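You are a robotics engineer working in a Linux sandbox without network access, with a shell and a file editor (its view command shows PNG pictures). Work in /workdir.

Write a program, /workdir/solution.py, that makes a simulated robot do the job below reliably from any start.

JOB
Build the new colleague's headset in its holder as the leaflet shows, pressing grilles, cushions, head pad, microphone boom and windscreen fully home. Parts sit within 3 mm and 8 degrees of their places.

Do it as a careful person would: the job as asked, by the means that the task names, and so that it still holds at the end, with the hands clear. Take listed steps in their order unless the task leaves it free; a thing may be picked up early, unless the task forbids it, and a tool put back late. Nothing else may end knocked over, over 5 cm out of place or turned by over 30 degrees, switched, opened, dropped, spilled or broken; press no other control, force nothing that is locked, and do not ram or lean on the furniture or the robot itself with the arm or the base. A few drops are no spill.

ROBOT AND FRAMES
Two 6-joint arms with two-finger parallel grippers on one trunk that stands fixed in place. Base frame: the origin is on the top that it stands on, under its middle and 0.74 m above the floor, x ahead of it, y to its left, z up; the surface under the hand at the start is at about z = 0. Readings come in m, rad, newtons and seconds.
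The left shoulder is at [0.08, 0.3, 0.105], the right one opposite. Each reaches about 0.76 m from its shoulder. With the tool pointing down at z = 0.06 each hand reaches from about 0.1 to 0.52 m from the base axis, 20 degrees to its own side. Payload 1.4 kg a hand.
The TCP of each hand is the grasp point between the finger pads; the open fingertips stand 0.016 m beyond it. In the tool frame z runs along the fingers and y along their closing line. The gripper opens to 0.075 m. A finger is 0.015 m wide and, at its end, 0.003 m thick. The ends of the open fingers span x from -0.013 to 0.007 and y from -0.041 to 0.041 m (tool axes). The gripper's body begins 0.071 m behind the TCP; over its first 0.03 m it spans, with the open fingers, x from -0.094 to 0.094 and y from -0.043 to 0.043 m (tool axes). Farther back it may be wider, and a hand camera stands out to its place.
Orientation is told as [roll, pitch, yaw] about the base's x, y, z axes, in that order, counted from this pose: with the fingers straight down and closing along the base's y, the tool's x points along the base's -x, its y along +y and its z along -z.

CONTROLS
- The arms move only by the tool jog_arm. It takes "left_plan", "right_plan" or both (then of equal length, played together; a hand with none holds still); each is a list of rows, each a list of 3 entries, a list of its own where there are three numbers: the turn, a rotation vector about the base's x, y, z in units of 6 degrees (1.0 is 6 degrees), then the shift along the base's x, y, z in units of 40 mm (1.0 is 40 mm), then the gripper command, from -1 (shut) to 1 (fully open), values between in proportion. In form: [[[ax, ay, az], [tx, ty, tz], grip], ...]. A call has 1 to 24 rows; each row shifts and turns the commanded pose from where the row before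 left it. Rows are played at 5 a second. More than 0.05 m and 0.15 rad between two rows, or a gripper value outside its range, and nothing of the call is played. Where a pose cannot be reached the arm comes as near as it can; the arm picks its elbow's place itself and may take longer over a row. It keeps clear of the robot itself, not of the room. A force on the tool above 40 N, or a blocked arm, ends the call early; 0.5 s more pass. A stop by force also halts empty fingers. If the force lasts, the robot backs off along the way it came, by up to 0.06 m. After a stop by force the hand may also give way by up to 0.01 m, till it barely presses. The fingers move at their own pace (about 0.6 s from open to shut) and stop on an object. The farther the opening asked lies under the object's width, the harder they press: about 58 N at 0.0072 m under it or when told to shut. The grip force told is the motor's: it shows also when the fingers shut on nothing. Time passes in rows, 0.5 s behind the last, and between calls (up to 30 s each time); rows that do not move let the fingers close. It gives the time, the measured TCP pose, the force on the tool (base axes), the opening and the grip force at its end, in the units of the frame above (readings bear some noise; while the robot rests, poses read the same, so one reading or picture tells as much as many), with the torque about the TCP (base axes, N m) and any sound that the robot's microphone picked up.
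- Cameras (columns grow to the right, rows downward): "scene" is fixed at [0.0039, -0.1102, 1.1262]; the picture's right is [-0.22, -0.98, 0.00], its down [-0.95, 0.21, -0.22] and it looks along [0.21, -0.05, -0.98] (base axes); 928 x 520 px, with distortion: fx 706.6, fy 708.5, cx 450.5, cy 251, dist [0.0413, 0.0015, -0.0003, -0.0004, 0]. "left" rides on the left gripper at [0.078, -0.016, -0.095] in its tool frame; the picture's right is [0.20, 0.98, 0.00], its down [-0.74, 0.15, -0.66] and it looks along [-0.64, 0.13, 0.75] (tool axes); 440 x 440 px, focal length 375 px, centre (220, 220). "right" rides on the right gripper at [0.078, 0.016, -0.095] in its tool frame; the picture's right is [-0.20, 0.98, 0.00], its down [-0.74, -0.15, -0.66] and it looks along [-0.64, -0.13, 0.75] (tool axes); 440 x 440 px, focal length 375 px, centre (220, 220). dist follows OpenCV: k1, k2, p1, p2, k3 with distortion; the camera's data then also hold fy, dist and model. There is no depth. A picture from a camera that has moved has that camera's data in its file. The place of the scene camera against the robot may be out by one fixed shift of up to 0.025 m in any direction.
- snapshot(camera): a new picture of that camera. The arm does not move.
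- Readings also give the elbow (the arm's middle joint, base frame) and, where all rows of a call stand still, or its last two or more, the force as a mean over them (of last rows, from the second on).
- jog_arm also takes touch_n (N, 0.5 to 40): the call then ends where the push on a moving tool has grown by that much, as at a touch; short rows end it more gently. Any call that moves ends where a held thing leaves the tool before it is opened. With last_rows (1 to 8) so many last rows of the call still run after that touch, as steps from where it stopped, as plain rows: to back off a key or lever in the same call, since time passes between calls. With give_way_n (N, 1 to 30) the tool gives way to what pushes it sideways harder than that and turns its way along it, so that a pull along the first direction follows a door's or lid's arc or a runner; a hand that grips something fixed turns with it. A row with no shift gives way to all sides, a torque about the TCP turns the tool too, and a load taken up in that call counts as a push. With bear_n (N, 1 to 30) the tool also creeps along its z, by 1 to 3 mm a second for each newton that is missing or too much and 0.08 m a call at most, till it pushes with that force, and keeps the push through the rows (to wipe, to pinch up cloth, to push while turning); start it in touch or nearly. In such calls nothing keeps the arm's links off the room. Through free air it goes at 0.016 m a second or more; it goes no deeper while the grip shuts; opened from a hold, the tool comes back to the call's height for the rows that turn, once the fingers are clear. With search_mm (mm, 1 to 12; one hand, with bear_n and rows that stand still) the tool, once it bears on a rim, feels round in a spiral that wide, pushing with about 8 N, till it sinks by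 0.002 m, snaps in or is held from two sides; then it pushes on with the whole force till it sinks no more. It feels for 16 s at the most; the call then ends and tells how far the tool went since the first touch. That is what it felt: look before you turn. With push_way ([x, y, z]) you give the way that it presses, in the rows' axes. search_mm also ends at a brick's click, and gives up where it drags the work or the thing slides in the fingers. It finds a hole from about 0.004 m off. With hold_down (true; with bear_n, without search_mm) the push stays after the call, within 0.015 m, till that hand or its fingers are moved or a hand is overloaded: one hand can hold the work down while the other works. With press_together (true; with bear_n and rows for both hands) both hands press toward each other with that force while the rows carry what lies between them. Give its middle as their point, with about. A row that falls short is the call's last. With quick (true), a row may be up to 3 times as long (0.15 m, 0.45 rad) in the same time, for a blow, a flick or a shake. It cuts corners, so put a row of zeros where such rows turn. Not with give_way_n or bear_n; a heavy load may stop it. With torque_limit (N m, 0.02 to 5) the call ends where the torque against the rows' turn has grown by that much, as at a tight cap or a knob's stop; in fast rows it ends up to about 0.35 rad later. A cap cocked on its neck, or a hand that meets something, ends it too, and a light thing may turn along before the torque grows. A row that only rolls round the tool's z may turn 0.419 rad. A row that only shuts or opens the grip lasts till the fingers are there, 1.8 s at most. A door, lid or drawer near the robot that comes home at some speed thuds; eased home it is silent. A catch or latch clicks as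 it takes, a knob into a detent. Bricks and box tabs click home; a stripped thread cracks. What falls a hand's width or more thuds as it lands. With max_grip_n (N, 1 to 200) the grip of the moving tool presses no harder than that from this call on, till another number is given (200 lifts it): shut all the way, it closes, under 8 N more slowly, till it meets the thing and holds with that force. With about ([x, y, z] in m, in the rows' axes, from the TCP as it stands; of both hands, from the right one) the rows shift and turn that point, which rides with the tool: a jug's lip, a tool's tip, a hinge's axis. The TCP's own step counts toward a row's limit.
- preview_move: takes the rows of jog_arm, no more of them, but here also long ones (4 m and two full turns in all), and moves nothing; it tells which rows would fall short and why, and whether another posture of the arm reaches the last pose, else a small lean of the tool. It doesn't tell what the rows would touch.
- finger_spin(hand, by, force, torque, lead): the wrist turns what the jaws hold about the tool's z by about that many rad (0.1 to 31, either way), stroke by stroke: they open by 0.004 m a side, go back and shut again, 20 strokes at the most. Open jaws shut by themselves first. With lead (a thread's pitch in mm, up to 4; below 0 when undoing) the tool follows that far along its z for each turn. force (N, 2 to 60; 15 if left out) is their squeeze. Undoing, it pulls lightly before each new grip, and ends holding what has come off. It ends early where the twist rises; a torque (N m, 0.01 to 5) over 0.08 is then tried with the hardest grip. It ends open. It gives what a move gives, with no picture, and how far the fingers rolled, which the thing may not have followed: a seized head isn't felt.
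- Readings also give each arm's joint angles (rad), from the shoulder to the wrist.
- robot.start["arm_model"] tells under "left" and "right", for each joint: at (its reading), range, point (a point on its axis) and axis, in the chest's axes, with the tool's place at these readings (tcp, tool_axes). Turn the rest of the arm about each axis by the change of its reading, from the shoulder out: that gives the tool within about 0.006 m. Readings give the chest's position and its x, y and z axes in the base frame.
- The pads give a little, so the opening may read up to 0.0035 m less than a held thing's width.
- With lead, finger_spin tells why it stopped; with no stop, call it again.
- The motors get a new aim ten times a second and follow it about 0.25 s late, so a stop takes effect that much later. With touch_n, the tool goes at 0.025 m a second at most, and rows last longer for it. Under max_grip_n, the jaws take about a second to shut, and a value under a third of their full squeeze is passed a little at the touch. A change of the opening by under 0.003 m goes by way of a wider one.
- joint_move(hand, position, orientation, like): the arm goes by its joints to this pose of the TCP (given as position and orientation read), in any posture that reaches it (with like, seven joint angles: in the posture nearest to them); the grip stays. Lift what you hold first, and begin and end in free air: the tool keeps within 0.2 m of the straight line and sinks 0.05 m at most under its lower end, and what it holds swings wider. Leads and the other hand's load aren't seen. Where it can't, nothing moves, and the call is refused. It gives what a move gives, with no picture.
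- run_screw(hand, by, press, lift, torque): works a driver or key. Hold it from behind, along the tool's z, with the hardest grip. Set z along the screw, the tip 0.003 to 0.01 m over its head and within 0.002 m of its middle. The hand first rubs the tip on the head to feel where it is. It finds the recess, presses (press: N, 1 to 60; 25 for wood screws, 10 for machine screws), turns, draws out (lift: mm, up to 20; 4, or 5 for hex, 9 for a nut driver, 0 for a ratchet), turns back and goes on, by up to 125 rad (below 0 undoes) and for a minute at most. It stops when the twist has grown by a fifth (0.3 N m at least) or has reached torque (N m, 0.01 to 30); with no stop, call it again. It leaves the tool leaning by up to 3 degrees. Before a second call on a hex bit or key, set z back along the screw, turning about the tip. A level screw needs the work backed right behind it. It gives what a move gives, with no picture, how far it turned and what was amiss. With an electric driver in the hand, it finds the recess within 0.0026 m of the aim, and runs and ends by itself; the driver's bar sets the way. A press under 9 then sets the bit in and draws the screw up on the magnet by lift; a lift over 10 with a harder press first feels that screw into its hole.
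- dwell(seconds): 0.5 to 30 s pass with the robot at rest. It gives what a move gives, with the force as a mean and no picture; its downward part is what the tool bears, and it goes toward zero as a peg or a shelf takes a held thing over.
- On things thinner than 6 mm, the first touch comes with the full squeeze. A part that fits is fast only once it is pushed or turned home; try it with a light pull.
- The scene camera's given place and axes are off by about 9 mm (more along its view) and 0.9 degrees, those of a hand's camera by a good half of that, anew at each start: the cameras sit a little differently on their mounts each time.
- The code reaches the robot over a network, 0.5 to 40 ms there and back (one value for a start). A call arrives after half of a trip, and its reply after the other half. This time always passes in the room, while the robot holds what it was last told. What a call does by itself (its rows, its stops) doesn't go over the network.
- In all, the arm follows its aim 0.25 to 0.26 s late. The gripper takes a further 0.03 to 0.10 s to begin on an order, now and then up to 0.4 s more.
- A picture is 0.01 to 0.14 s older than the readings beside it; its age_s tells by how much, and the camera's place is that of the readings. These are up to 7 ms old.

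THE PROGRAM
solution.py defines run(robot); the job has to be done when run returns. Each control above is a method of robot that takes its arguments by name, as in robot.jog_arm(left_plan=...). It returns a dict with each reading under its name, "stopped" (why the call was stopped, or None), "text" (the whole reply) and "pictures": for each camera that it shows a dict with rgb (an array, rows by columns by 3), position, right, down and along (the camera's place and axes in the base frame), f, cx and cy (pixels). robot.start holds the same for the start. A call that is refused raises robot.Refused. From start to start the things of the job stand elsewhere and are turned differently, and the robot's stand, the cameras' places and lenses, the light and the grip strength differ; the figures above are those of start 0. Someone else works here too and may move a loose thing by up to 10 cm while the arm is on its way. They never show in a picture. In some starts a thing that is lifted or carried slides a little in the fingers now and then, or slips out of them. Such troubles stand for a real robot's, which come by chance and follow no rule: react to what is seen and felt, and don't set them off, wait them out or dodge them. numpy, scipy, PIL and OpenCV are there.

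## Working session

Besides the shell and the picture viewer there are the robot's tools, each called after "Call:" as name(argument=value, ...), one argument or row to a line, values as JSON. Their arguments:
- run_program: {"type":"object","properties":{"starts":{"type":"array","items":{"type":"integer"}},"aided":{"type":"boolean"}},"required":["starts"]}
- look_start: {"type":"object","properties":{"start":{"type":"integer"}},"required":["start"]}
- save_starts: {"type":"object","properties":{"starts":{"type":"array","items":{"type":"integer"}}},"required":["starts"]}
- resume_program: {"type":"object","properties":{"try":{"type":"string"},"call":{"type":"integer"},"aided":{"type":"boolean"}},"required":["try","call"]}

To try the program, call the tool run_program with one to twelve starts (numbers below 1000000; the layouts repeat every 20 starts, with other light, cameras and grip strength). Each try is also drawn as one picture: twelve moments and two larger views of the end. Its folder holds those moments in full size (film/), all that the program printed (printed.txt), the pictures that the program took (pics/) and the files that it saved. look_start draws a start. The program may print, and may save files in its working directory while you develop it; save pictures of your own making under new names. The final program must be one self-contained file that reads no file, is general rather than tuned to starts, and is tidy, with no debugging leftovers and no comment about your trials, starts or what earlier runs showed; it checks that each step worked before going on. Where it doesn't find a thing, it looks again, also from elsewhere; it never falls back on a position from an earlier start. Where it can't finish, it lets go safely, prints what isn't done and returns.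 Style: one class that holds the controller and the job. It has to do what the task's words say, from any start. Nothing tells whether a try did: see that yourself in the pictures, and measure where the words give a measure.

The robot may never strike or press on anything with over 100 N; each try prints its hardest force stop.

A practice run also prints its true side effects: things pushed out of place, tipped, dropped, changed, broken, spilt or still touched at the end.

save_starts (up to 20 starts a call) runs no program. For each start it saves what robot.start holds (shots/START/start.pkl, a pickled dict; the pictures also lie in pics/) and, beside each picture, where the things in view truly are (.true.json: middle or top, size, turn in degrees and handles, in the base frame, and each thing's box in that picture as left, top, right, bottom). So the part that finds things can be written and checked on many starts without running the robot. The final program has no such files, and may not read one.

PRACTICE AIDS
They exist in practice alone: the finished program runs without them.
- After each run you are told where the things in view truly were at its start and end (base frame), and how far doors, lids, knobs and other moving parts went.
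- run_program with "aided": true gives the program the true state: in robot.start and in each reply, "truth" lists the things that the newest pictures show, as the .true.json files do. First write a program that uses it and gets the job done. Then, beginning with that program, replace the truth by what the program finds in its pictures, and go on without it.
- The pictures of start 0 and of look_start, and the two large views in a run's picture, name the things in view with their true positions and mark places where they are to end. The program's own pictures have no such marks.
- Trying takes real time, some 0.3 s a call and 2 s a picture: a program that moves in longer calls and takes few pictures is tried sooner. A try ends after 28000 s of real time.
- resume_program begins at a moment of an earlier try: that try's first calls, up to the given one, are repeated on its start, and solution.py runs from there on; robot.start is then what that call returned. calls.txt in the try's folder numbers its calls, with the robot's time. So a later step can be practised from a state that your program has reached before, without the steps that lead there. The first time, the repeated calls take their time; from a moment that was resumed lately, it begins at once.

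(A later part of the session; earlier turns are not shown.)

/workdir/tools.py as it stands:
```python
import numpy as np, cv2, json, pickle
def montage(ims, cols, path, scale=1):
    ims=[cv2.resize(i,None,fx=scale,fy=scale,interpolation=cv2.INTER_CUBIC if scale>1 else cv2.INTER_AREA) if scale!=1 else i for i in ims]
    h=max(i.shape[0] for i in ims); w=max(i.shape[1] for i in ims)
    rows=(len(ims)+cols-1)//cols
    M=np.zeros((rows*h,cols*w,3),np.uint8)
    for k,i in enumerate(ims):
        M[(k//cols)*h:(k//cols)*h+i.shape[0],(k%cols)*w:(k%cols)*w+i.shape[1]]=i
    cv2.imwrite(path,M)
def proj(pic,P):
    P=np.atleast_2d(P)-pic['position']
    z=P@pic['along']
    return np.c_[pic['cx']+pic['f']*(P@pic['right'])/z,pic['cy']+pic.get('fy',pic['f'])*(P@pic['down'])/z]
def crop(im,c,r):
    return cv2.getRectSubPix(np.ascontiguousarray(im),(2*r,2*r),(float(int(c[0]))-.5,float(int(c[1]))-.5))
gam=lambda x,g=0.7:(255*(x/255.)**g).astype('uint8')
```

```bash
cd /workdir; cat src/6_handling.py
```

```text
    # ------------------------------------------------------------ finding parts

    def glance(self, point, span):
        """Surveys the table around a point with the hand that sees it best."""
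        choices = [(arm, *self.outlooks(arm, point, span)) for arm in self.arms]
        for arm, poses, cost in sorted(choices, key=lambda choice: choice[2].min() + 0.5 * (not choice[0].calibrated)):
            self.prepare(arm)
            arm.grip = OPEN
            view = self.look_from(arm, poses, cost)
            if view is not None:
                self.survey(view, arm)
                return

    def prepare(self, arm):
        if not arm.calibrated and not self.calibrate(arm):
            raise RuntimeError(f"the {arm.name} hand's camera doesn't find the holder")

    def find(self, kind):
        """The loose parts of a kind. Follows the hints and searches the table by turns.
        The more often a part was tried in vain, the longer it looks for another one first."""
        followed = []
        for turn_number in range(70):
            known = [p for p in self.loose if p.kind is kind
                     and min(sum(distance(p.pose, T) < 0.02 for T in self.tried), 12) <= turn_number + 2]
            if any(p.sure for p in known):
                return [p for p in known if p.sure]
            if known and 3 * len(followed) < 2 * (turn_number + 1):
                hint = max(known, key=lambda p: p.score * 0.3 ** sum(distance(p.pose, T) < 0.04 for T in followed))
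                followed.append(hint.pose)
                self.glance(hint.pose[:3, 3], 0.2)
                if kind.name in self.dropped and not any(p.sure for p in self.nearby(kind, hint.pose, 0.04)):
                    self.rummage(kind, hint.pose, 0.1)
                self.strike_off([p for p in self.nearby(kind, hint.pose, 0.03) if not p.sure])
            else:
                self.search()
        raise RuntimeError(f"no {kind.name} was found within reach")

    def nearby(self, kind, T, reach):
        return [p for p in self.loose if p.kind is kind and np.hypot(*(p.pose - T)[:2, 3]) < reach]

    def strike_off(self, parts):
        self.loose = [p for p in self.loose if not any(p is part for part in parts)]

    def search(self):
        """Looks at the whole table anew, and then closely where a part most likely lies unseen."""
        self.survey(self.overview())
        bare = cv2.erode(self.bare.reshape(TABLE_GRID).astype(np.uint8), np.ones((5, 5), np.uint8))
        table = cv2.fillConvexPoly(np.zeros(TABLE_GRID), cv2.convexHull(cv2.findNonZero(bare)), 1).ravel()
        x, y, _ = carry(inverse(self.holder()), TABLE).T
        likely = (table > 0) & (TABLE[:, 0] > -0.05) & ((x < 0.19) | (abs(y) > 0.2))
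        free = (abs(self.radii(TABLE).min(0) - 0.415) < 0.36) & (gaps(self.solids(), TABLE + 0.01 * UP) > 0.005)
        odds = self.odds * np.where(likely, 1, 0.01) * free
        point = TABLE[(cv2.blur(odds.reshape(TABLE_GRID), (31, 31)).ravel() * odds ** 0.25).argmax()]
        self.odds[np.linalg.norm(TABLE - point, axis=1) < 0.05] *= 0.3
        self.glance(point, 0.27)

    def miss(self, kind, point):
        """Notes that a part lies somewhere around this point."""
        self.odds += 10 * np.exp(-np.square((TABLE - point)[:, :2] / 0.09).sum(1))
        self.loose.append(Record(kind=kind, pose=flat(*point[:2], 0, kind.rest), score=1.0, sure=False))

    def look_around(self, point, span):
        """Views of a point from three sides, with the fingers well above what may lie there."""
        arm, views = self.arms[abs(self.radii(point) - 0.3).argmin()], []
        self.prepare(arm)
        arm.grip = OPEN
        radial = np.arctan2(*(point[:2] - arm.model.point[0, :2])[::-1])
        for roll in (0, -75, 75):
            yaws = radial + np.radians([-20, 0, 20]) + roll * DEG
            view = self.look_from(arm, *self.outlooks(arm, point, span, yaws, point[2] + 0.06))
            if view is None:
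                continue
            if len(outline(view, self.assembly(), inverse(view.camera) @ self.holder()).points) > 250:
                self.see_holder(arm, view)
            self.survey(view, arm)
            view.hidden |= self.arms_in(view, arm)
            views.append(view)
        return views

    def locate(self, kind, point, reach, views, guesses):
        """The separate poses within reach of a point at which these views show a part lying anyhow; the best first."""
        masked, solids, pitch = [], self.solids(frame=False), np.clip(kind.size[0] / 8, 0.003, 0.005)
        for view in views:
            T, known = inverse(view.camera) @ self.holder(), np.zeros_like(view.hidden)
            edges = pixels(view, carry(T, outline(view, PLATE_SHAPE + self.assembly(), T).points))
            known[tuple(np.int32(np.round(edges)).T[::-1])] = True
            view.edges = edge_map(view, grown(known, 2))
            masked.append(Record(**{**vars(view), "hidden": view.hidden | grown(known, 2)}))
        cells = box(*[np.arange(-reach, reach, pitch)] * 2, np.arange(0.005, 0.095, pitch)) + point * (1, 1, 0)
        borne = np.minimum(gaps(self.solids(), cells), cells[:, 2]) < kind.size[0] / 2 + 0.003
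        cells = coloured_cells(views, kind, cells[borne & (gaps(solids, cells) > 0.002)])
        fits, found = [], []
        for T in [T @ kind.core for T in guesses] + (rough_poses(views, kind, cells)[:8] if len(cells) else []):
            free = [self.blank_before(view, kind, T @ inverse(kind.core)) for view in masked]
            fits += [fit_in_views(free, kind, T @ flip @ inverse(kind.core)) for flip in attitudes(kind)[1]]
        for part in sorted(fits, key=lambda part: -part.score):
            separate = all(distance(part.pose, other.pose) > kind.size[0] for other in found)
            if separate and gaps(solids, (part.pose @ kind.core)[:3, 3]) > 0:
                found.append(part)
        return found

    def rummage(self, kind, T, reach):
        """Looks from several sides for parts that lie anyhow around T, and lists them anew. What seemed to lie flat
        there stays listed if these views tell nothing better."""
        point = (T @ kind.core)[:3, 3]
        views = self.look_around(point, 0.17 + 0.6 * reach)
        listed = self.nearby(kind, T, reach)
        self.strike_off(listed)
        found = [p for p in self.locate(kind, point, reach, views, [p.pose for p in listed][:4]) if p.score > 14]
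        for part in found:
            self.strike_off(self.nearby(kind, part.pose, 0.03))
            if lies_flat(kind, part.pose):
                part.pose = flat(*part.pose[:2, 3], heading(part.pose), kind.rest)
        found = found or [p for p in listed if p.sure and lies_flat(kind, p.pose)]
        self.loose += found
        return found

    # ------------------------------------------------------------ planning

    def radii(self, points):
        """How far points lie from each arm's foot."""
        return np.array([np.linalg.norm(points[..., :2] - arm.model.point[0, :2], axis=-1) for arm in self.arms])

    def around(self, part):
        """What a hand that goes for a loose part must not meet. The robot keeps its fingers well off its own feet."""
        return self.solids(part) + [solid(flat(*a.model.point[0, :2]), (0.07, 0.27, 0.1), 0.035) for a in self.arms]

    def reach(self, arm, kind, T, opening, solids, back=0.04 * UP, grips=None, lean=np.pi / 2):
        """By grip and spin: the cost of having the fingers at a part that stands at T, a step back, and drawn out."""
        tools = T @ kind.spins @ (kind.grips if grips is None else grips)[:, None]
        upright, cramped = -tools[..., 2, 2], self.solve(arm, shifted(tools, 0.03 * upward(tools)))[1] < 0.03
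        cost = self.rate(arm, tools, opening, solids, 0.002) + self.rate(arm, shifted(tools, back), opening, solids)
        cost += 0.5 * cramped + 0.05 * self.effort(arm, tools)
        return cost + np.where(upright > np.cos(lean), 4 - 4 * upright, np.inf)

    def reach_seat(self, arm, step, grips=None):
        """By grip and spin: the cost of bringing a part to its seat. The camera should be able to see its nose."""
        H, grips = self.holder(), step.kind.grips if grips is None else grips
        back = -H[:3, :3] @ step.way * (step.stroke + 0.015)
        radius = np.linalg.norm(arm.model.point[0] - (H @ step.seat)[:3, 3])
        blind = grips[:, :3, 0] @ step.kind.nose < 0
        solids = self.solids(frame=False)
        cost = self.reach(arm, step.kind, H @ step.seat, step.kind.ajar, solids, back, grips, step.lean)
        return cost + 2 * radius + 10 * max(radius - 0.5, 0) + 2 * blind[:, None]

    def takes(self, kind, T, solids):
        """By arm and grip: the cost of taking a part that stands at T."""
        return np.array([self.reach(arm, kind, T, kind.wide, solids, kind.hover).min(1) for arm in self.arms])

    def cheapest(self, cost, part, place=None):
        arm, grip = np.unravel_index(cost.argmin(), cost.shape)
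        return Record(cost=cost.min(), arm=self.arms[arm], grip=part.kind.grips[grip], part=part, place=place)

    def plan(self, part, onward):
        """The cheapest way to take a part: for its seat at once, or to set it down in a handier place first.
        onward: by arm and grip, the cost of bringing it to its seat."""
        solids = self.around(part)
        take = self.takes(part.kind, part.pose, solids)
        plans = [self.cheapest(take + onward, part)]
        if plans[0].cost > onward.min() + 1 and np.isfinite(take).any():
            for T in self.free_places(part.kind, self.arms[onward.min(1).argmin()], solids):
                there = self.takes(part.kind, T, solids)
                plans.append(self.cheapest(take + there + (there + onward).min() + 0.3, part, T))
        return min(plans, key=lambda plan: plan.cost)

    def free_places(self, kind, arm, solids):
        """Poses on the bare table for a part, the handiest for this arm first."""
        size = int((kind.size[0] / 2 + 0.02) / CELL) * 2 + 1
        bare = cv2.blur(self.bare.reshape(TABLE_GRID).astype(float), (size, size))[::6, ::6].ravel()
        cells = TABLE.reshape(*TABLE_GRID, 3)[::6, ::6].reshape(-1, 3)
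        room, radii = gaps(solids, cells) - kind.size[0] / 2, self.radii(cells)
        cost = (abs(radii[int(arm.side > 0)] - 0.3) + abs(np.minimum(radii[int(arm.side < 0)], 0.5) - 0.3)
                + 3 * np.maximum(0.06 - room, 0) + 0.5 * (1 - bare))
        order = [i for i in cost.argsort() if bare[i] > 0.8 and room[i] > 0.02][:12]
        yaws = np.radians([0] if kind.round else ANY_TURN[::3])
        return flat(*cells[order, :2].T[..., None], yaws, kind.rest).reshape(-1, 4, 4)

    def rakes(self, part, angle):
        """Poses of the shut hand that draw a part in this direction, with the fingertips on the table behind it
        or hooked over its top edge; for each a pose above it from which to look at the part, and their cost."""
        x, _, z = carry(flat(0, 0, heading(part.pose) - angle, part.kind.rest), part.kind.hull).T
        slopes = np.tan(np.maximum(RAKE_TILTS, 0))
        behind = np.c_[x.min() - 0.008 - slopes * (z.max() - 0.004), 0 * slopes, 0.004 + 0 * slopes]
        hooked = 0 * behind + (x[z > z.max() - 0.003].min() - 0.005, 0, max(z.max() - 0.007, 0.004))
        swings = np.radians([0, 35, -35])[:, None, None]
        hands = spun(2, swings) @ spun(1, RAKE_TILTS) @ spun(2, np.radians([[90], [-90]])) @ DOWN @ pose(-TIPS)
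        tools = flat(*part.pose[:2, 3], angle) @ pose(np.array([behind, hooked])[:, None, None]) @ hands
        ups = part.pose[:3, 3] * (1, 1, 0) + (part.kind.size[2] + 0.027) * UP - carry(tools, [TIPS])[..., 0, :]
        cost = np.reshape([0, 0.4], (2, 1, 1, 1)) + abs(swings) + 1 + tools[..., 2, 2]
        return tools.reshape(-1, 4, 4), shifted(tools, ups * (0.5, 0.5, 1)).reshape(-1, 4, 4), cost.ravel()

    def plan_drag(self, part):
        """The cheapest way to slide a part over the table to where there is more room and an easier reach."""
        kind, solids, plans = part.kind, self.around(part), []
        turns = spun(2, np.radians([0] if kind.round else [0, 40, -40]))
        for angle in np.radians(np.arange(0, 360, 15)):
            ways = np.outer(np.linspace(0, 0.16, 17), spun(2, angle)[:3, 0])
            path = part.pose[:3, 3] + ways
            room, radii = gaps(solids, path + 0.004 * UP) - kind.size[0] / 2, self.radii(path).min(0)
            blocked = np.maximum.accumulate(room < min(room[0] - 0.002, 0.008))
            cost = (8 * np.maximum(abs(radii - 0.31) - 0.1, 0) + 60 * np.maximum(radii - max(radii[0], 0.5), 0)
                    + 25 * np.maximum(0.05 - room, 0))
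            tools, aboves, strain = self.rakes(part, angle)
            for arm in self.arms:
                start = strain + (self.rate(arm, tools, 0, solids) + self.rate(arm, aboves, 0, solids)) / 3
                for end in [end for end in (3, 6, 9, 12, 16) if not blocked[end] and np.isfinite(start).any()]:
                    some = start.argsort()[:20]
                    onward = sum(self.rate(arm, shifted(tools[some], k * ways[end]), 0, solids) for k in (0.5, 1)) / 3
                    total = start[some] + onward
                    best = some[total.argmin()]
                    plans.append(Record(cost=total.min() + cost[end] + 0.02 * end + self.random.uniform(0, 0.15),
                                        arm=arm, tool=tools[best], above=aboves[best], way=ways[end]))
        plans = sorted(plans, key=lambda plan: plan.cost)[:30]
        for plan in plans:
            ends = shifted(part.pose @ turns, plan.way)
            plan.cost += 2 * np.mean([np.isinf(self.takes(kind, T, solids)).all() for T in ends])
        return min(plans, key=lambda plan: plan.cost, default=Record(cost=np.inf))

    def plan_salvage(self, part):
        """The cheapest way to take a part that lies anyhow. The fingers may graze the headset's frame."""
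        solids, plans = self.solids(part, frame=False), []
        for width, grips, strain in grips_anyhow(part.kind, part.pose):
            tools = part.pose @ grips
            for arm, radius in zip(self.arms, self.radii(part.pose[:3, 3])):
                for play in (0.014, 0.007):
                    opening = min(width + play, OPEN)
                    balls = np.vstack(hand_balls(arm.side, opening))
                    room = gaps(FRAME_SOLIDS, carry(inverse(self.holder()) @ tools, balls[:, :3])) - balls[:, 3]
                    cost = (strain + np.maximum(1 - room.min(1) / 0.002, 0) ** 2 - 60 * play + 3 * max(radius - 0.4, 0)
                            + self.rate(arm, tools, opening, solids) + self.random.uniform(0, 0.2)
                            + self.rate(arm, shifted(tools, part.kind.hover), opening, solids))
                    grip = grips[cost.argmin()]
                    plans.append(Record(cost=cost.min(), arm=arm, grip=grip, width=width, opening=opening))
        return min(plans, key=lambda plan: plan.cost, default=Record(cost=np.inf))

    def tipped_places(self, arm):
        """Poses on the bare table that the held part can take with the hand aslant, the most upright first.
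        Where it stays tipped, a hand should be able to take it again aslant the other way."""
        kind, solids, opening = arm.held, self.solids(), self.release_width(arm)
        yaws, tilts = spun(2, np.radians(ANY_TURN[::3]))[:, None], np.radians(np.arange(-70, 71, 5))
        parts = yaws @ spun(1, tilts) @ DOWN @ self.part()
        lowest = carry(parts, kind.hull)[..., 2:].min(-2)
        parts = shifted(parts, -(parts @ kind.middle)[..., :3, 3] * (1, 1, 0) - lowest * UP)
        spots = np.unique(self.free_places(kind, arm, solids)[:, :3, 3] * (1, 1, 0), axis=0)
        parts = shifted(parts, spots[:, None, None])
        regrips = shifted(yaws @ spun(1, np.radians([40, -40])) @ DOWN, spots[:, None, None] + 0.03 * UP)
        onward = np.minimum(*[np.minimum(self.rate(hand, regrips, opening, solids), 3) for hand in self.arms])
        cost = self.rate(arm, shifted(parts @ inverse(self.part()), 0.002 * UP), opening, solids, 0.002)
        cost += 3 * slant(kind, parts) + 15 * np.maximum(0.1 - gaps(solids, parts[..., :3, 3]), 0)
        cost += (slant(kind, parts) > 0.4) * onward[..., 1 * (tilts > 0)]
        return parts.reshape(-1, 4, 4)[cost.argsort(None)[:10]]

    # ------------------------------------------------------------ handling parts

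    def see_part(self, arm, kind):
        """Corrects the estimate by the part that lies before the fingers."""
        view = self.blank_before(self.look(arm), kind, self.part())
        least = 0.3 if lies_flat(kind, self.part()) else 0.22
        return self.learn(view, kind.shape, lambda x: inverse(self.camera(arm, x)) @ self.part(x), PART,
                          spread((0.002, 0.002, 0.001), 0.05), least)

    def see_held(self, arm, view):
        """Corrects the estimate by the part in the fingers, and blanks it out of the view."""
        def seen_as(x):
            return inverse(self.eye(arm, x)) @ self.part(x)

        self.loosen(PART, spread((0.0002, 0.00005, 0.0002), (0.003, 0.01, 0.005)))
        shape, free = arm.held.shape, self.blank_before(view, arm.held, self.tool(arm) @ self.part())
        covered = len(outline(free, shape, seen_as(self.x)).points) < 15
        lead = 0.11 * (arm.held is CUSHION)  # its edge is easily taken for the cup's
        seen = covered or self.learn(free, shape, seen_as, PART, spread((0.003, 0.0003, 0.003), (0.03, 0.12, 0.03)),
                                     lead=lead)
        view.hidden = view.hidden | grown(paint(view, shape, seen_as(self.x)), 3)
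        return seen

    def hover(self, arm, T, opening):
        """Goes to T with the fingers open this wide. False if the hand doesn't get there."""
        arm.grip = opening
        if not self.travel(arm, T):
            arm.barred.append(self.solve(arm, T)[0])
            return False
        if abs(self.width(arm) - opening) > 0.002:
            self.set_grip(arm, opening)
        return True

    def still_there(self, arm, part):
        """Looks whether a part still lies where it was seen, if only half in view. If so, it is the part at hand."""
        kind, view = part.kind, self.look(arm)
        self.strike_off(self.nearby(kind, part.pose, 0.015))
        self.survey(view, arm)
        near = [p for p in self.nearby(kind, part.pose, 0.04) if p.sure]
        if not near:
            found = fit_part(self.blank_known(view, arm), kind, part.pose)
            near = [Record(kind=kind, pose=laid_flat(view, found.pose, kind.rest), score=found.score, sure=True)]
            if min(found.support, found.shown, likeness(view, kind, near[0].pose)) < 0.3:
                arm.barred.append(self.joints(arm))
                self.miss(kind, part.pose[:3, 3])
                return False
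            self.loose += near
        self.part_anchor = near[0].pose
        self.forget(PART, spread((0.005, 0.005, 0.0002), (0.002, 0.002, 0.1)))
        return distance(near[0].pose, part.pose) < 0.015

    def drag(self, part):
        """Slides a part that can't be taken where it lies."""
        kind, plan = part.kind, self.plan_drag(part)
        if not np.isfinite(plan.cost):
            return
        arm, over = plan.arm, (plan.above[2, 3] - plan.tool[2, 3] - 0.015) * UP
        self.prepare(arm)
        if self.hover(arm, plan.above, 0) and self.still_there(arm, part) and self.see_part(arm, kind):
            start = shifted(plan.tool, (self.part() - part.pose)[:3, 3])
            self.steer(arm, shifted(start, over))
            for share in np.linspace(0, 1, 2 + int(np.linalg.norm(plan.way) / 0.02)):
                self.press(arm, shifted(start, share * plan.way), TIPS, -0.5 * UP)
            self.relax(arm)
            self.steer(arm, shifted(start, plan.way + over + 0.02 * UP))
            self.strike_off(self.nearby(kind, self.part(), 0.02))
            self.miss(kind, self.part()[:3, 3] + plan.way)

    def pick(self, arm, part, grip):
        """Takes a loose part with this grip. False if it isn't where it was seen, or wasn't caught."""
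        kind = part.kind
        self.prepare(arm)
        cost = self.reach(arm, kind, part.pose, kind.wide, self.around(part), kind.hover, grip[None])
        above = shifted(part.pose @ kind.spins[cost.argmin()] @ grip, kind.hover)
        if not (self.hover(arm, above, kind.wide) and self.still_there(arm, part)):
            return False
        turns = np.linalg.norm(step_between(self.part() @ kind.spins @ grip, self.tool(arm))[:, 3:], axis=1)
        if turns.min() > 0.25 or not self.grasp(arm, kind, kind.spins[turns.argmin()] @ grip, kind.caught):
            return False
        self.lift(arm)
        return self.see_held(arm, self.look(arm))

    def salvage(self, part):
        """Takes a part that lies askew or on the holder, and sets it on the table as upright as the hand can."""
        kind, plan = part.kind, self.plan_salvage(part)
        self.tried.append(part.pose)
        if not np.isfinite(plan.cost):
            return
        arm = plan.arm
        self.prepare(arm)
        if not self.hover(arm, shifted(part.pose @ plan.grip, kind.hover), plan.opening):
            return
        self.part_anchor = part.pose
        self.forget(PART, spread(0.003, 0.05))
        if self.see_part(arm, kind) and self.grasp(arm, kind, plan.grip, (0.6 * plan.width, plan.width + 0.003)):
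            if self.back_off(arm, UP):
                self.lift(arm)
                self.see_held(arm, self.look(arm))
                self.put_down(arm, self.tipped_places(arm))
                return
            self.let_go(arm, plan.opening)
        self.strike_off(self.nearby(kind, self.part(), 0.02))
        self.miss(kind, part.pose[:3, 3])

    def grasp(self, arm, kind, grip, caught):
        """Comes down on the part at hand, guided by the camera, and shuts the fingers. Goes back up if that fails.
        caught: between which widths the fingers hold the part."""
        way, opening = upward(self.part() @ grip), arm.grip
        there = all(self.steer(arm, shifted(self.part() @ grip, height * way)) and self.see_part(arm, kind)
                    for height in (kind.size[2] + 0.01, 0.003))
        if there and lies_flat(kind, self.part()):
            there = self.feel_table(arm)
        there = there and self.steer(arm, self.part() @ grip)
        for tolerance in (0.0012, 0.0015, 0.0018, 0.0022, 0.003) if there else ():
            self.see_part(arm, kind)
            if self.trim(arm, self.part() @ grip, PADS, -UP, tolerance, 0.7 * tolerance):
                break
        if not there or distance(self.tool(arm), self.part() @ grip) > 0.004:
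            arm.barred.append(self.solve(arm, self.part() @ grip)[0])
            self.lift(arm)
            return False
        slip, arm.caught = step_between(inverse(grip), inverse(self.tool(arm)) @ self.part()), caught
        self.set_grip(arm, 0, max_grip_n=30)
        self.strike_off(self.nearby(kind, self.part(), 0.02))
        if not self.holds(arm):
            self.miss(kind, self.part()[:3, 3])
            self.let_go(arm, opening)
            return False
        arm.held, self.part_anchor = kind, nudge(inverse(grip), slip * (1, 0, 1, kind.round, 1, kind.round))
        self.forget(PART, spread((0.001, 0.0005, 0.0006), (0.015, 0.03, 0.03)))
        return True

    def release_width(self, arm):
        return min(self.width(arm) + 0.023, OPEN)

    def let_go(self, arm, opening):
        arm.held = None
        self.set_grip(arm, opening)
        self.lift(arm)

    def put_down(self, arm, places):
        """Sets the held part down on the table, at the first of these places that it gets to."""
        kind, opening = arm.held, self.release_width(arm)
        for T in places:
            grips = inverse(self.part())[None]
            cost = self.reach(arm, kind, shifted(T, 0.005 * UP), opening, self.solids(), grips=grips)[0]
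            T = T @ kind.spins[cost.argmin()]
            if np.isfinite(cost.min()) and self.travel(arm, shifted(T @ inverse(self.part()), 0.035 * UP)):
                self.see_held(arm, self.look(arm))
                self.steer(arm, shifted(T @ inverse(self.part()), 0.004 * UP))
                self.press(arm, T @ inverse(self.part()), self.part()[:3, 3], -2 * UP)
                self.relax(arm)
                place = flat(*(self.tool(arm) @ self.part())[:2, 3], heading(T), kind.rest)
                self.loose.append(Record(kind=kind, pose=place, score=1.0, sure=lies_flat(kind, T)))
                self.let_go(arm, opening)
                return
        raise RuntimeError(f"the {kind.name} can't be set down")

    def empty_hands(self):
        for arm in self.arms:
            if arm.held is not None:
                self.put_down(arm, [*self.free_places(arm.held, arm, self.solids()), *self.tipped_places(arm)])

    def follow_drop(self, arm):
        """Draws a hand up from where its part left it, and looks for the part below and in the headset, if near."""
        kind, arm.held, below = arm.held, None, flat(*(self.tool(arm) @ self.part())[:2, 3], 0, 0.03)
        self.lift(arm)
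        self.dropped[kind.name] = below
        if not self.rummage(kind, below, 0.13):
            self.miss(kind, below[:3, 3])
            if distance(below, self.holder()) < 0.25:
                self.rummage(kind, self.holder() @ pose((0.04, 0, 0.03)), 0.13)

    def fetch(self, step, noise):
        """Does the next thing that it takes to get a step's part into a hand. Gives the arm once that is done."""
        kind, parts = step.kind, self.find(step.kind)
        if kind.name in self.dropped:
            parts = self.rummage(kind, min(parts, key=lambda p: lies_flat(kind, p.pose)).pose, 0.035)[:1]
            if not parts:
                return None
            if not lies_flat(kind, parts[0].pose):
                self.salvage(parts[0])
                return None
        onward = np.array([self.reach_seat(arm, step).min(1) for arm in self.arms])
        onward += self.random.uniform(0, noise, onward.shape)
        plan = min((self.plan(part, onward) for part in parts), key=lambda plan: plan.cost)
        self.tried.append(plan.part.pose)
        if not np.isfinite(plan.cost):
            self.drag(plan.part)
        elif self.pick(plan.arm, plan.part, plan.grip):
            if plan.place is None:
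                return plan.arm
            self.put_down(plan.arm, [plan.place, *self.free_places(kind, plan.arm, self.solids())])
        return None
```

```bash
cd /workdir; cat src/5_seeing.py; cat pics.py; cat atlib.py; cat mkstate.py
```

```text
    # ------------------------------------------------------------ seeing

    def picture(self, camera):
        reply = self.robot.snapshot(camera=camera)
        self.listen(reply)
        return view_of(reply["pictures"][camera])

    def overview(self, view=None):
        """A picture of the whole table, with the arms blanked out."""
        view = view or self.picture("scene")
        if self.scene_eye is not None:
            view.camera = self.holder() @ self.scene_eye
        view.hidden = self.arms_in(view)
        return view

    def look(self, arm):
        """A picture from a hand, with its own fingers blanked out."""
        view = self.picture(arm.name)
        self.blank_fingers(arm, view)
        return view

    def blank_fingers(self, arm, view):
        view.camera = self.camera(arm, self.x)
        view.hidden = grown(paint(view, finger_shape(self.width(arm)), inverse(self.eye(arm, self.x))), 3)

    def outlooks(self, arm, point, span, yaws=np.radians(ANY_TURN[::2]), floor=0.04):
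        """Tool poses from which the camera sees a point, and their cost: low for a steep, free view from span away."""
        R = (spun(2, yaws)[:, None] @ spun(1, np.radians([20, 0, -20, -40, -60])) @ DOWN).reshape(-1, 1, 4, 4)
        spans, ray = span * np.array([0.8, 1, 1.3, 1.7, 2.2]), np.array([0, -0.17, 0.985])
        T = (pose(point) @ R @ pose(-carry(arm.eye, np.outer(spans, ray)))).reshape(-1, 4, 4)
        cameras, solids = T @ arm.eye, self.solids()
        sight = np.linspace(cameras[:, :3, 3], point, 12, axis=1)[:, :-2]
        links, radii = link_balls(forward(arm.model, self.solve(arm, T)[0]).points)
        own = np.linalg.norm(sight[:, :, None] - links[:, None, :8], axis=-1) - radii[:8]
        others = np.linalg.norm(sight[:, :, None] - self.other(arm).parked[0], axis=-1) - self.other(arm).parked[1]
        covered = np.min([own.min(2), others.min(2), gaps(solids, sight)], 0).min(1) < 0.003
        cost = self.rate(arm, T, OPEN, solids, floor, self.load(arm)) + 3 * (1 + cameras[:, 2, :3] @ ray) + 3 * covered
        cost += 2 * abs(np.log(distance(cameras, pose(point)) / span)) + 0.1 * self.effort(arm, T)
        return T, cost + self.random.uniform(0, 0.2, len(T))

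    def look_from(self, arm, poses, cost):
        """A picture from the cheapest of these tool poses that the arm gets to, or None."""
        for best in cost.argsort()[:4]:
            if np.isfinite(cost[best]) and self.travel(arm, poses[best]):
                return self.look(arm)

    def arms_in(self, view, arm=None):
        """Where a picture shows the arms. arm is the one whose camera took it."""
        mask = np.zeros(view.hidden.shape, np.uint8)
        for other in self.arms:
            q = self.joints(other)
            centres, radii = arm_balls(other.model, other.side, q + self.bend(other, q, self.x))
            for centre, radius in list(zip(carry(inverse(view.camera), centres), radii))[:7 if other is arm else None]:
                if centre[2] > 0.06:
                    u, v = np.clip(pixels(view, centre), -3000, 3000)
                    cv2.circle(mask, (int(u), int(v)), int(0.8 * radius * view.f[0] / centre[2]), 1, -1)
        return mask > 0

    def blank_known(self, view, arm=None):
        """The view with the robot, the holder and the leaflet blanked out too. The arms' foot plates count as table."""
        back, masks = inverse(view.camera), dict(colours(view))
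        shape = PLATE_SHAPE + self.assembly() + ([] if self.leaflet is None else placed(LEAFLET_SHAPE, self.leaflet))
        known = paint(view, placed(shape, self.holder()) + [piece(lathe([(50, 0), (50, 60)]), None, 1)], back) > 0
        plates = [piece(box(*np.outer(FOOT_PLATE, (-0.5, 0.5))) + a.model.point[0] * (1, 1, 0) / MM, None, 1)
                  for a in self.arms]
        plates = (paint(view, plates, back) > 0) & masks["dark"]
        masks.update({"table": masks["table"] | plates, "not dark": masks["not dark"] | plates,
                      "dark": masks["dark"] & ~plates})
        hidden = view.hidden | known | (arm is not None and self.arms_in(view, arm))
        return Record(**{**vars(view), "colours": masks, "hidden": hidden})

    def blank_before(self, view, kind, T):
        """The view with those pieces of the headset blanked out that may hide a part at T."""
        H = self.holder()
        T, eye = inverse(H) @ T, (inverse(H) @ view.camera)[:3, 3]
        toward = (eye - T[:3, 3]) * (1, 1, 0)
        foot, nose = carry(T, kind.hull)[:, 2].min(), carry(T, [kind.nose])[0]
        front = [p for p in self.assembly() + CUP_WALLS if p.points[:, 2].max() > foot
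                 and (p.points.mean(0) - nose) @ toward > 0.006 * np.linalg.norm(toward)]
        return Record(**{**vars(view), "hidden": view.hidden | grown(paint(view, front, inverse(view.camera) @ H), 4)})

    def assembly(self):
        """The shape of the headset as far as it is built."""
        shape = frame_shape()
        for side in (-1, 1):
            inside = [s for s in self.mounted if np.allclose(s.seat[:2, 3], (0, side * CUP * MM))]
            shape += cup_shape(side, len(inside) + bool(inside))
            shape += placed(inside[-1].kind.shape, inside[-1].seat, 8) if inside else []
        for s in self.mounted:
            shape += placed(s.kind.shape, s.seat, 8) if s.seat[0, 3] else []
        return shape

    def spot_holder(self, view, cells, yaws):
        """The holder's pose in the camera's frame if a picture shows it, else None."""
        for T, _ in spot(view, HOLDER_MARKS, cells, yaws, 0.05)[:5]:
            width = 0.012 * view.f[0] / distance(view.camera, T)
            doubt = spread((0.02, 0.02, 0.015), (0.04, 0.04, 0.1))
            found = free_fit(view, PLATE_SHAPE + self.assembly(), T, doubt, width)
            if found.support > 0.4 and found.count > 100:
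                return found.pose

    def see_holder(self, arm, view):
        """Corrects the estimate by the headset in a hand's picture, looking farther around where it doesn't fit."""
        def seen_as(x):
            return inverse(self.camera(arm, x)) @ self.holder(x)

        shape, slack = self.assembly(), spread((0.0012, 0.0012, 0), (0, 0, 0.01))
        seen = self.learn(view, shape, seen_as, HOLDER, slack, 0.38 if arm.held is None else 0.25)
        if not seen and arm.held is None:
            around = carry(self.holder(), box(np.arange(0.01, 0.17, 0.005), np.arange(-0.08, 0.08, 0.005), (0,)))
            start = self.spot_holder(view, around, heading(self.holder()) + np.radians(np.arange(-16, 17, 4)))
            seen = start is not None and self.learn(view, shape, seen_as, HOLDER, slack, 0.3, [start])
        elif not seen:
            self.loosen(HOLDER, spread((0.002, 0.002, 0.001), (0, 0, 0.02)))
        view.camera = self.camera(arm, self.x)
        return seen

    def see_fingers(self, arm, view):
        """Finds where the camera sits on the hand by the fingers' outlines, and blanks them out anew."""
        ends = Record(**{**vars(view), "hidden": np.indices(view.hidden.shape)[0] >= 340})
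        tips = inverse(self.eye(arm, self.x)) @ pose(box(*[(-0.006, 0, 0.006)] * 3))
        seen = self.learn(ends, finger_shape(self.width(arm)), lambda x: inverse(self.eye(arm, x)),
                          arm.first + MOUNT, 0, 0.35, tips)
        self.blank_fingers(arm, view)
        return seen

    def calibrate(self, arm):
        """Learns an arm's errors from its fingers and from the holder, seen from several sides."""
        arm.calibrated = True
        radial = np.arctan2(*(self.holder()[:2, 3] - arm.model.point[0, :2])[::-1])
        fingers_seen = holder_seen = 0
        for x, span, roll, arm.grip in CALIBRATION_VIEWS:
            point, yaws = carry(self.holder(), [(x, 0, 0.04)])[0], radial + np.radians([-20, 0, 20]) + roll * DEG
            view = self.look_from(arm, *self.outlooks(arm, point, span, yaws))
            if view is None:
                continue
            fingers_seen += self.see_fingers(arm, view)
            if self.see_holder(arm, view):
                holder_seen += 1
                self.survey(view, arm)
        return fingers_seen >= 1 and holder_seen >= 2

    def leaflet_fits(self, view):
        """The places behind the holder at which a picture may show the leaflet, in the holder's frame, with scores."""
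        H = self.holder()
        yaws = heading(H) + np.radians(np.arange(-15, 16, 3))
        cells = carry(H, box(np.arange(0.17, 0.33, 0.008), np.arange(-0.3, 0.3, 0.01), (0,)))
        places = np.c_[np.repeat(cells, len(yaws), 0), np.tile(yaws, len(cells))]
        view.hidden |= grown(paint(view, PLATE_SHAPE + self.assembly(), inverse(view.camera) @ H), 2)
        for T, _ in peaks(places, match(view, LEAFLET_MARKS, places, 0.1, 0.85), 0.035)[:8]:
            found = free_fit(view, LEAFLET_SHAPE, T, spread((0.01, 0.01, 0.004), (0.01, 0.02, 0.05)), 8)
            T = laid_flat(view, found.pose, 0)
            score = found.support * match(view, LEAFLET_MARKS, np.array([[*T[:3, 3], heading(T)]]), 0, 0.85)[0]
            yield Record(pose=inverse(H) @ T, score=score)

    def find_leaflet(self, arm):
        """Looks for the leaflet from farther or nearer and from the sides till it shows well."""
        best = Record(pose=None, score=0.12)
        for y, span in ((0, 0.45), (0, 0.55), (-0.12, 0.38), (0.12, 0.38)):
            view = self.look_from(arm, *self.outlooks(arm, carry(self.holder(), [(0.2, y, 0.06)])[0], span))
            if view is not None:
                self.see_holder(arm, view)
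                best = max([best, *self.leaflet_fits(view)], key=lambda found: found.score)
            if best.score > 0.24:
                break
        self.leaflet = best.pose

    def survey(self, view, arm=None):
        """Notes the loose parts and the bare table that a picture shows. What a hand's camera shows is
        checked by its outline; what the scene camera shows stays a hint, as do blobs that may be a fallen part."""
        view = self.blank_known(view, arm)
        table, fixtures, found = shows(view, "table", TABLE), self.solids(parts=False), []
        seen = ~np.isnan(table) & (np.linalg.norm(TABLE - view.camera[:3, 3], axis=1) < (0.55 if arm else 1.8))
        seen &= gaps(fixtures, TABLE + 0.008 * UP) > 0.004
        self.bare |= seen & (table == 1)
        lower = 0.1 * self.odds if arm else np.where(table == 1, np.minimum(self.odds, 0.1), self.odds)
        self.odds = np.where(seen, lower, self.odds)
        cells = TABLE[seen]
        for kind in self.wanted():
            for T, score in spot_parts(view, kind, cells, 0.15 if arm else 0.4)[:4]:
                if arm is None:
                    found.append(Record(kind=kind, pose=T, score=score, sure=False))
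                else:
                    due = score > 0.9 and kind is STEPS[len(self.mounted)].kind
                    found += sightings(view, kind, T, score, 0.25 if due else 0.35)
            if kind.name in self.dropped:
                for T, _ in spot_blobs(view, kind, cells):
                    score = 0.3 * np.exp(-distance(T, self.dropped[kind.name]) / 0.15)
                    found.append(Record(kind=kind, pose=T, score=score, sure=False))
        self.strike_off([p for p in self.loose if (arm or not p.sure)
                         and (shows(view, "table", carry(p.pose, ring(8, 2) * MM)) == 1).all()])
        found, kept = [p for p in found if gaps(fixtures, p.pose[:3, 3] * (1, 1, 0) + 0.012 * UP) > 0.0065], []
        for p in sorted(sorted(found, key=lambda p: -p.score) + self.loose, key=lambda p: not p.sure):
            if not any(distance(p.pose, o.pose) < 0.022 and (o.sure or o.kind is p.kind) for o in kept):
                kept.append(p)
        self.loose = kept

    def wanted(self):
        return [kind for kind in KINDS if any(s.kind is kind for s in STEPS[len(self.mounted):])]

    def find_holder(self, view):
        """Looks for the holder all over a picture. Gives its pose in the camera's frame, or None."""
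        cells = box(np.arange(0.1, 0.65, 0.006), np.arange(-0.5, 0.5, 0.006), (0,))
        seen = self.spot_holder(view, cells, np.radians(np.arange(-90, 91, 5)))
        if seen is not None:
            self.holder_anchor = laid_flat(view, seen, 0)
            self.forget(HOLDER, spread((0.025, 0.025, 0.0002), (0.0005, 0.0005, 0.04)))
        return seen

    def get_bearings(self):
        """Draws the arms back till the holder is found, calibrates the arm that is to build and looks around."""
        scenes, seen = [self.overview(view_of(self.reading["pictures"]["scene"]))], None
        for posture in LOOKOUTS:
            for arm in self.arms:
                q = self.joints(arm)
                self.follow(arm, [q, np.r_[min(q[0] - 0.4, (q[0] + posture[0]) / 2), q[1:]], posture])
            scenes.insert(0, self.overview())
            for scene in scenes:
                seen = self.find_holder(scene) if seen is None else seen
            for arm in self.arms:
                if self.holder_anchor is None:
                    self.find_holder(self.look(arm))
            if self.holder_anchor is not None:
                break
        else:
            raise RuntimeError("the holder wasn't found")
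        arm = self.arms[self.radii(self.holder()[:3, 3]).argmin()]
        self.prepare(arm)
        self.find_leaflet(arm)
        self.scene_eye = inverse(self.holder()) @ scenes[0].camera if seen is None else inverse(seen)
        for scene in scenes[::-1]:
            scene.camera = self.holder() @ self.scene_eye
            self.survey(scene)
"""python3 pics.py RUN half call call...: the hand pictures at or after these calls, turned upright, cropped round the fingertips."""
import pickle,sys,os
from devrun import piclist
from tools import *
f=sys.argv[1]; h=int(sys.argv[2]); st,c=pickle.load(open(f+'/calls.pkl','rb')); P=piclist(f,c); ks=sorted(P); ims=[]
for k in sys.argv[3:]:
    k=min([j for j in ks if j>=int(k)] or [ks[-1]]); im=gam(cv2.imread(P[k]))
    if 'scene' not in P[k]: im=im[::-1,::-1]; y=min(245,440-h); im=im[y-h:y+h,220-h:220+h]
    im=cv2.resize(im,(330,330),interpolation=cv2.INTER_CUBIC); cv2.putText(im,str(k),(3,14),0,.5,(0,255,0),1); ims.append(im)
if os.path.exists('v/a.png'): os.remove('v/a.png')
montage(ims,min(4,len(ims)),'v/a.png')
from devrun import *
from devview import *
import headset as H, io, os
def at(run,call):
    R=Replay('runs/'+run); b=traced(H,R,io.StringIO())(R); restore(b,f'runs/{run}/at{call}.state'); R.calls=R.all[:call]; return b
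if __name__=='__main__':
    b=at('033_start29',68); arm=b.arms[0]
    v=b.look(arm); v=b.blank_known(v,arm)
    table = shows(v, "table", TABLE); seen=~np.isnan(table)
    sp=spot_parts(v,BATTERY,TABLE[seen],0.01); print([(T[:3,3],s) for T,s in sp])
    for T,s in sp[:2]:
        f=fit_part(v,BATTERY,T); print(f.support,f.score,f.shown,f.count)
    im=classes(v); im[v.hidden]//=2
    if os.path.exists('v/a.png'): os.remove('v/a.png')
    cv2.imwrite('v/a.png',np.hstack([gam(v.rgb.astype(np.uint8)[...,::-1].copy()),im]))
"""python3 mkstate.py RUN call...: replays a try with the code it ran and saves the builder's state before the call after these."""
import sys,io,os,importlib.util
folder='/workdir/runs/'+sys.argv[1]; calls=sorted(map(int,sys.argv[2:]))
spec=importlib.util.spec_from_file_location('headset',folder+'/headset_used.py'); H=importlib.util.module_from_spec(spec); sys.modules['headset']=H; spec.loader.exec_module(H)
from devrun import *
class R2(Replay):
    def __getattr__(s,name):
        f=Replay.__getattr__(s,name)
        def g(**kw):
            if len(s.calls) in calls: dump(s.b,folder+'/at%d'%len(s.calls))
            if len(s.calls)>=calls[-1]: raise SystemExit
            return f(**kw)
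        return g
R=R2(folder); os.chdir('/tmp'); R.b=traced(H,R,io.StringIO())(R)
R.b.build()
if len(R.calls) in calls: dump(R.b,folder+'/at%d'%len(R.calls))
```

```bash
cd /workdir; python3 pics.py runs/050_start93 150 484 490 492 494 496 498 502 506 508 513 ; ls runs/050_start93 | head -30; grep -n "head pad" runs/050_start93/*.txt | head; cat sum.sh; cat rs.sh
```

```text
calls.pkl
calls.txt
film
film.png
headset_used.py
pics
printed.txt
s0_106.state
s10_787.state
s1_139.state
s2_175.state
s3_219.state
s4_258.state
s5_314.state
s6_354.state
s7_401.state
s8_478.state
s9_636.state
s9_673.state
solution.py
trace.txt
runs/050_start93/printed.txt:1:One of these parts was pressed home but not heard to snap in: grille, grille, cushion, cushion, head pad
runs/050_start93/trace.txt:406:[428] > carry_out head pad
runs/050_start93/trace.txt:409:[431] > pick right head pad
runs/050_start93/trace.txt:425:[462] > pick right head pad
runs/050_start93/trace.txt:435:[478] > mount right head pad
runs/050_start93/trace.txt:439:[482] > line_up right head pad
runs/050_start93/trace.txt:453:[490] > push_home right head pad
runs/050_start93/trace.txt:481:[508]   CHECK True head pad 0.51 [0.1 0.1 0. ]
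runs/050_start93/trace.txt:485:[508] > poke head pad
runs/050_start93/trace.txt:528:[565] > poke head pad
for d in runs/$1_start*; do echo "${d#runs/} snaps $(grep -o 'HEARD.*' $d/trace.txt | grep -o snap | wc -l) pops $(grep -c 'HEARD.*pop' $d/trace.txt) thud $(grep -c 'HEARD.*thud' $d/trace.txt) drop $(grep -c DROP $d/trace.txt) fails $(grep -cE '< (pick|mount) False' $d/trace.txt) glances $(grep -c '> glance' $d/trace.txt) refused $(grep -c REFUSED $d/trace.txt) calls $(tail -1 $d/calls.txt | cut -d' ' -f1)"; done
grep -E "TOSS|DROP|LOCATE|SALVAGE|LETGO|BACK False|CHECK False|PLAY CUT|< (pick|mount) False|> (drag|poke)" runs/$1/trace.txt | sed -e 's/  */ /g; s/\. / /g; s/\.\]/]/g; s/LOCATE [a-z ]*/L /' | awk -v a=${2:-0} -v z=${3:-99999} '{n=substr($1,2)+0} n>=a&&n<=z' | cut -c1-150
```

View /workdir/v/a.png

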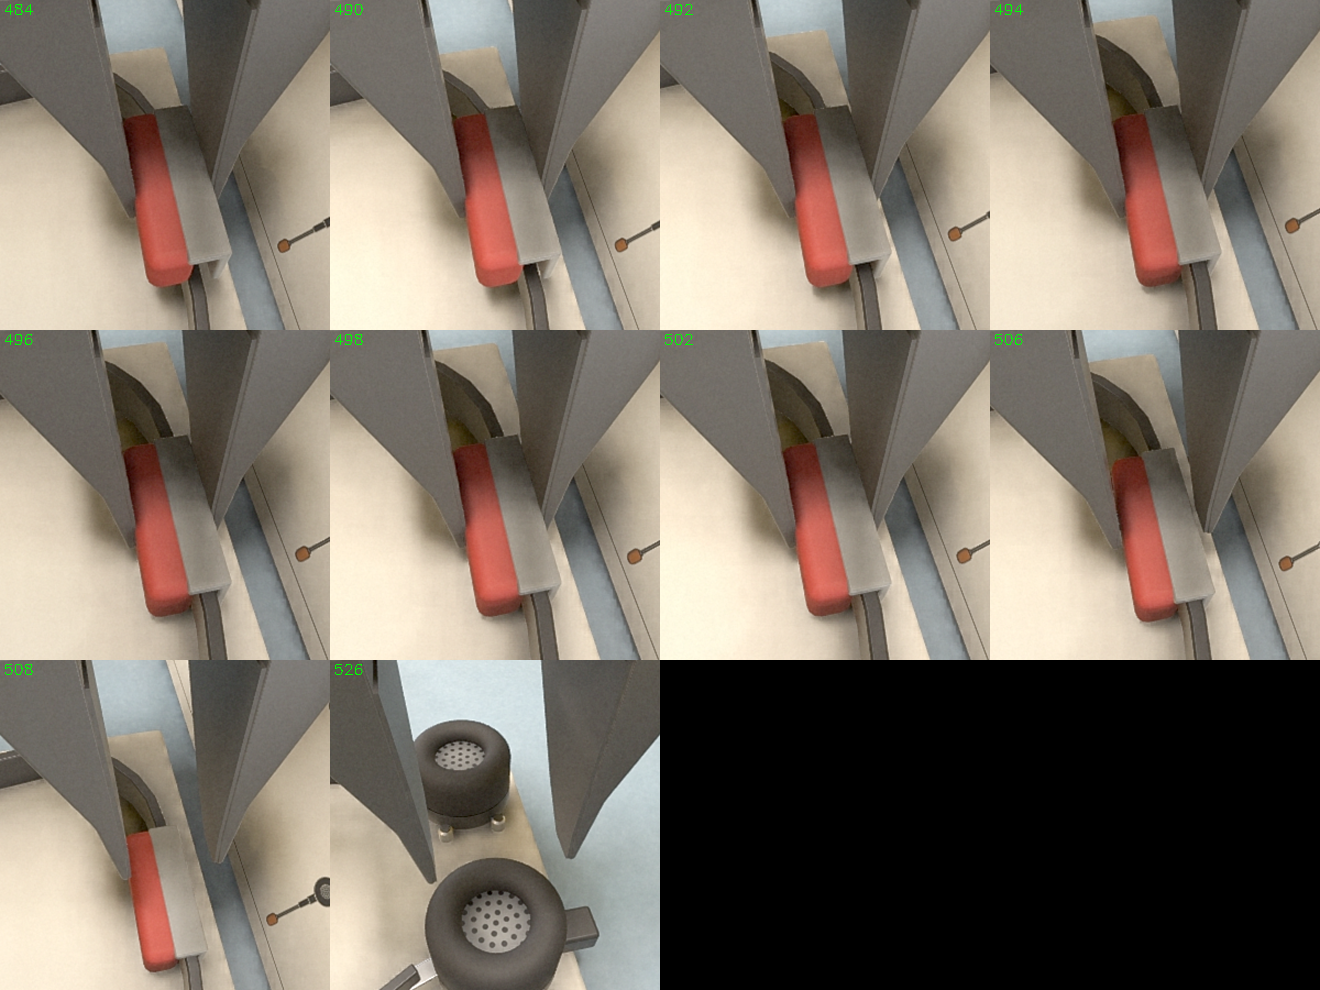

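```bash
cd /workdir; grep -n "work" devrun.py | head; cat runs/050_start93/printed.txt | cut -c1-400 | tail -30; sed -n 425,485p runs/050_start93/trace.txt | cut -c1-200
```

```text
2:import sys,pickle,shutil,os,time,traceback; sys.path.insert(0,'/workdir')
7:        s.r=robot; s.start=robot.start; s.Refused=robot.Refused; s.calls=[]; shutil.copy('/workdir/headset.py','headset_used.py')
62:        def see_work(s,arm):
63:            r=B.see_work(s,arm); st=H.STEPS[len(s.mounted)]
66:                log('  work',r,(e*1000).round(1),'w %.1f'%(s.width(arm)*1000))
One of these parts was pressed home but not heard to snap in: grille, grille, cushion, cushion, head pad
cpu 116
[462] > pick right head pad
[467]   learn see_part ok sup 0.55 n 178 surp 0 [-0.7  0.6 -0.6 -1.3 -2.  -2.2]
[469]   learn see_part ok sup 0.58 n 213 surp 2 [-0.3 -0.6 -1.4 -2.  -5.9  2.8]
[470]   press 2 F [-0.9  2.5  7.3]
[471]   FEEL True shift 0.9 tip now 1.6 F [-0.9, 2.5, 7.3] mount [ 0.  0. -0.]
[473]   learn see_part ok sup 0.61 n 214 surp 1 [ 0.4  0.6 -0.  -1.   0.6 -2.4]
[475]   learn see_part ok sup 0.61 n 215 surp 1 [ 0.2  0.8  0.4 -1.3 -0.3 -2.3]
[478]   learn see_held ok sup 0.59 n 148 surp 1 [  0.2  -0.1   0.1 -28.8  -0.6  -1. ]
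[478] < pick True
[478] STATE s8_478
[478] > mount right head pad
[482]   learn see_held ok sup 0.57 n 149 surp 0 [ 0.  -0.  -0.   0.1  3.5 -1.9]
[482]   learn see_holder ok sup 0.80 n 127 surp 1 [ 0.3 -1.3 -0.3  1.3  0.5  3.3]
[482]   work True [ 1.   0.4 40.3  4.4 -8.1  6.7] w 22.7
[482] > line_up right head pad
[484]   learn see_held ok sup 0.58 n 148 surp 0 [ 0.  -0.   0.  -0.7  2.1 -0.8]
[484]   learn see_holder ok sup 0.79 n 129 surp 0 [-0.2 -0.1 -0.3  0.1 -0.3 -0.3]
[484]   work True [ 1.3 -0.9 23.5  2.5 -4.6  3.8] w 22.7
[486]   learn see_held ok sup 0.58 n 149 surp 0 [ 0.  -0.   0.  -0.1  1.5 -0.9]
[486]   learn see_holder ok sup 0.81 n 130 surp 0 [ 0.2  0.2  0.  -0.3  0.5  0.3]
[486]   work True [ 1.3 -0.4 23.   7.3 -6.8  1.5] w 22.7
[488]   learn see_held ok sup 0.57 n 148 surp 0 [ 0.  -0.   0.  -0.5  1.2 -0.2]
[488]   learn see_holder ok sup 0.77 n 128 surp 0 [-0.1  0.2  0.1 -0.2  0.2 -0.6]
[488]   work True [-1.   0.3 21.  12.   1.3 -3.1] w 22.7
[490]   learn see_held ok sup 0.56 n 148 surp 0 [ 0.  -0.   0.1 -0.9  1.   0.3]
[490]   learn see_holder ok sup 0.78 n 128 surp 0 [ 0.  -0.  -0.1  0.   0.1  0.1]
[490]   work True [-0.7  0.2 20.9 14.1  0.5 -3.1] w 22.7
[490] < line_up True
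[490] > push_home right head pad
[491]   press 0 F [1.6 0.3 0.3]
[492]   learn see_held ok sup 0.55 n 148 surp 0 [ 0.   0.   0.  -0.7 -0.1 -0. ]
[492]   learn see_holder ok sup 0.70 n 133 surp 2 [-0.4  1.1  0.4 -0.8  1.2 -3.9]
[492]   work True [-0.1 -0.7 11.5  2.5  0.4 -2.2] w 22.7
[493]   press 0 F [ 1.2  0.6 -0.2]
[494]   learn see_held ok sup 0.55 n 148 surp 0 [ 0.   0.   0.  -1.4  0.   0.2]
[494]   learn see_holder ok sup 0.68 n 139 surp 0 [-0.1  0.3  0.2 -0.1 -0.4  0. ]
[494]   work True [ 0.   0.   1.8  4.  -0.1  0.2] w 22.7
[495]   press 0 F [2.2 1.8 2.1]
[496]   learn see_held ok sup 0.54 n 148 surp 0 [ 0.   0.   0.  -1.4  0.4  0.4]
[496]   learn see_holder ok sup 0.68 n 139 surp 1 [-0.1  0.7  0.2 -0.4 -0.3 -0.6]
[496]   work True [ 0.3 -0.   0.   3.3 -2.6  0.5] w 22.7
[497]   press 3 F [-0.8 -1.9  4.2]
[498]   learn see_held ok sup 0.54 n 150 surp 0 [ 0.   0.   0.1 -4.9  0.8  0.4]
[498]   learn see_holder ok sup 0.67 n 141 surp 1 [ 0.1  0.9  0.7 -0.6  1.4 -1.4]
[498]   work True [ 0.3  1.1 -1.7 16.4  0.7  1.4] w 22.7
[499]   press 6 F [2.3 0.5 7.9]
[500]   learn see_held ok sup 0.54 n 150 surp 0 [-0.   0.1  0.1 -4.8  0.7 -0.1]
[500]   learn see_holder ok sup 0.66 n 139 surp 1 [ 0.3  0.8  0.7 -0.5  1.9 -1.8]
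[500]   work True [ 0.3  1.4 -2.1 16.8  0.8  2.7] w 22.7
[501]   press 9 F [ 0.5 -1.1 11.3]
[502]   learn see_held ok sup 0.54 n 149 surp 0 [ 0.   0.1  0.1 -4.3  1.   0. ]
[502]   learn see_holder ok sup 0.63 n 138 surp 1 [ 0.5  0.6  0.6 -0.3  1.4 -0.4]
[502]   work True [ 0.4  1.5 -2.4 17.9  1.2  1.5] w 22.7
[502] < push_home True
[506]   BACK True stayed 0.42 came 0.18 moved 6.4 w 26.6
[508]   learn see_holder ok sup 0.64 n 302 surp 1 [-0.5 -0.7 -0.3  0.3 -0.3 -0.1]
[508]   CHECK True head pad 0.51 [0.1 0.1 0. ]
[508] < mount True
[508] < carry_out None
[508] > carry_out microphone boom
[508] > poke head pad
```

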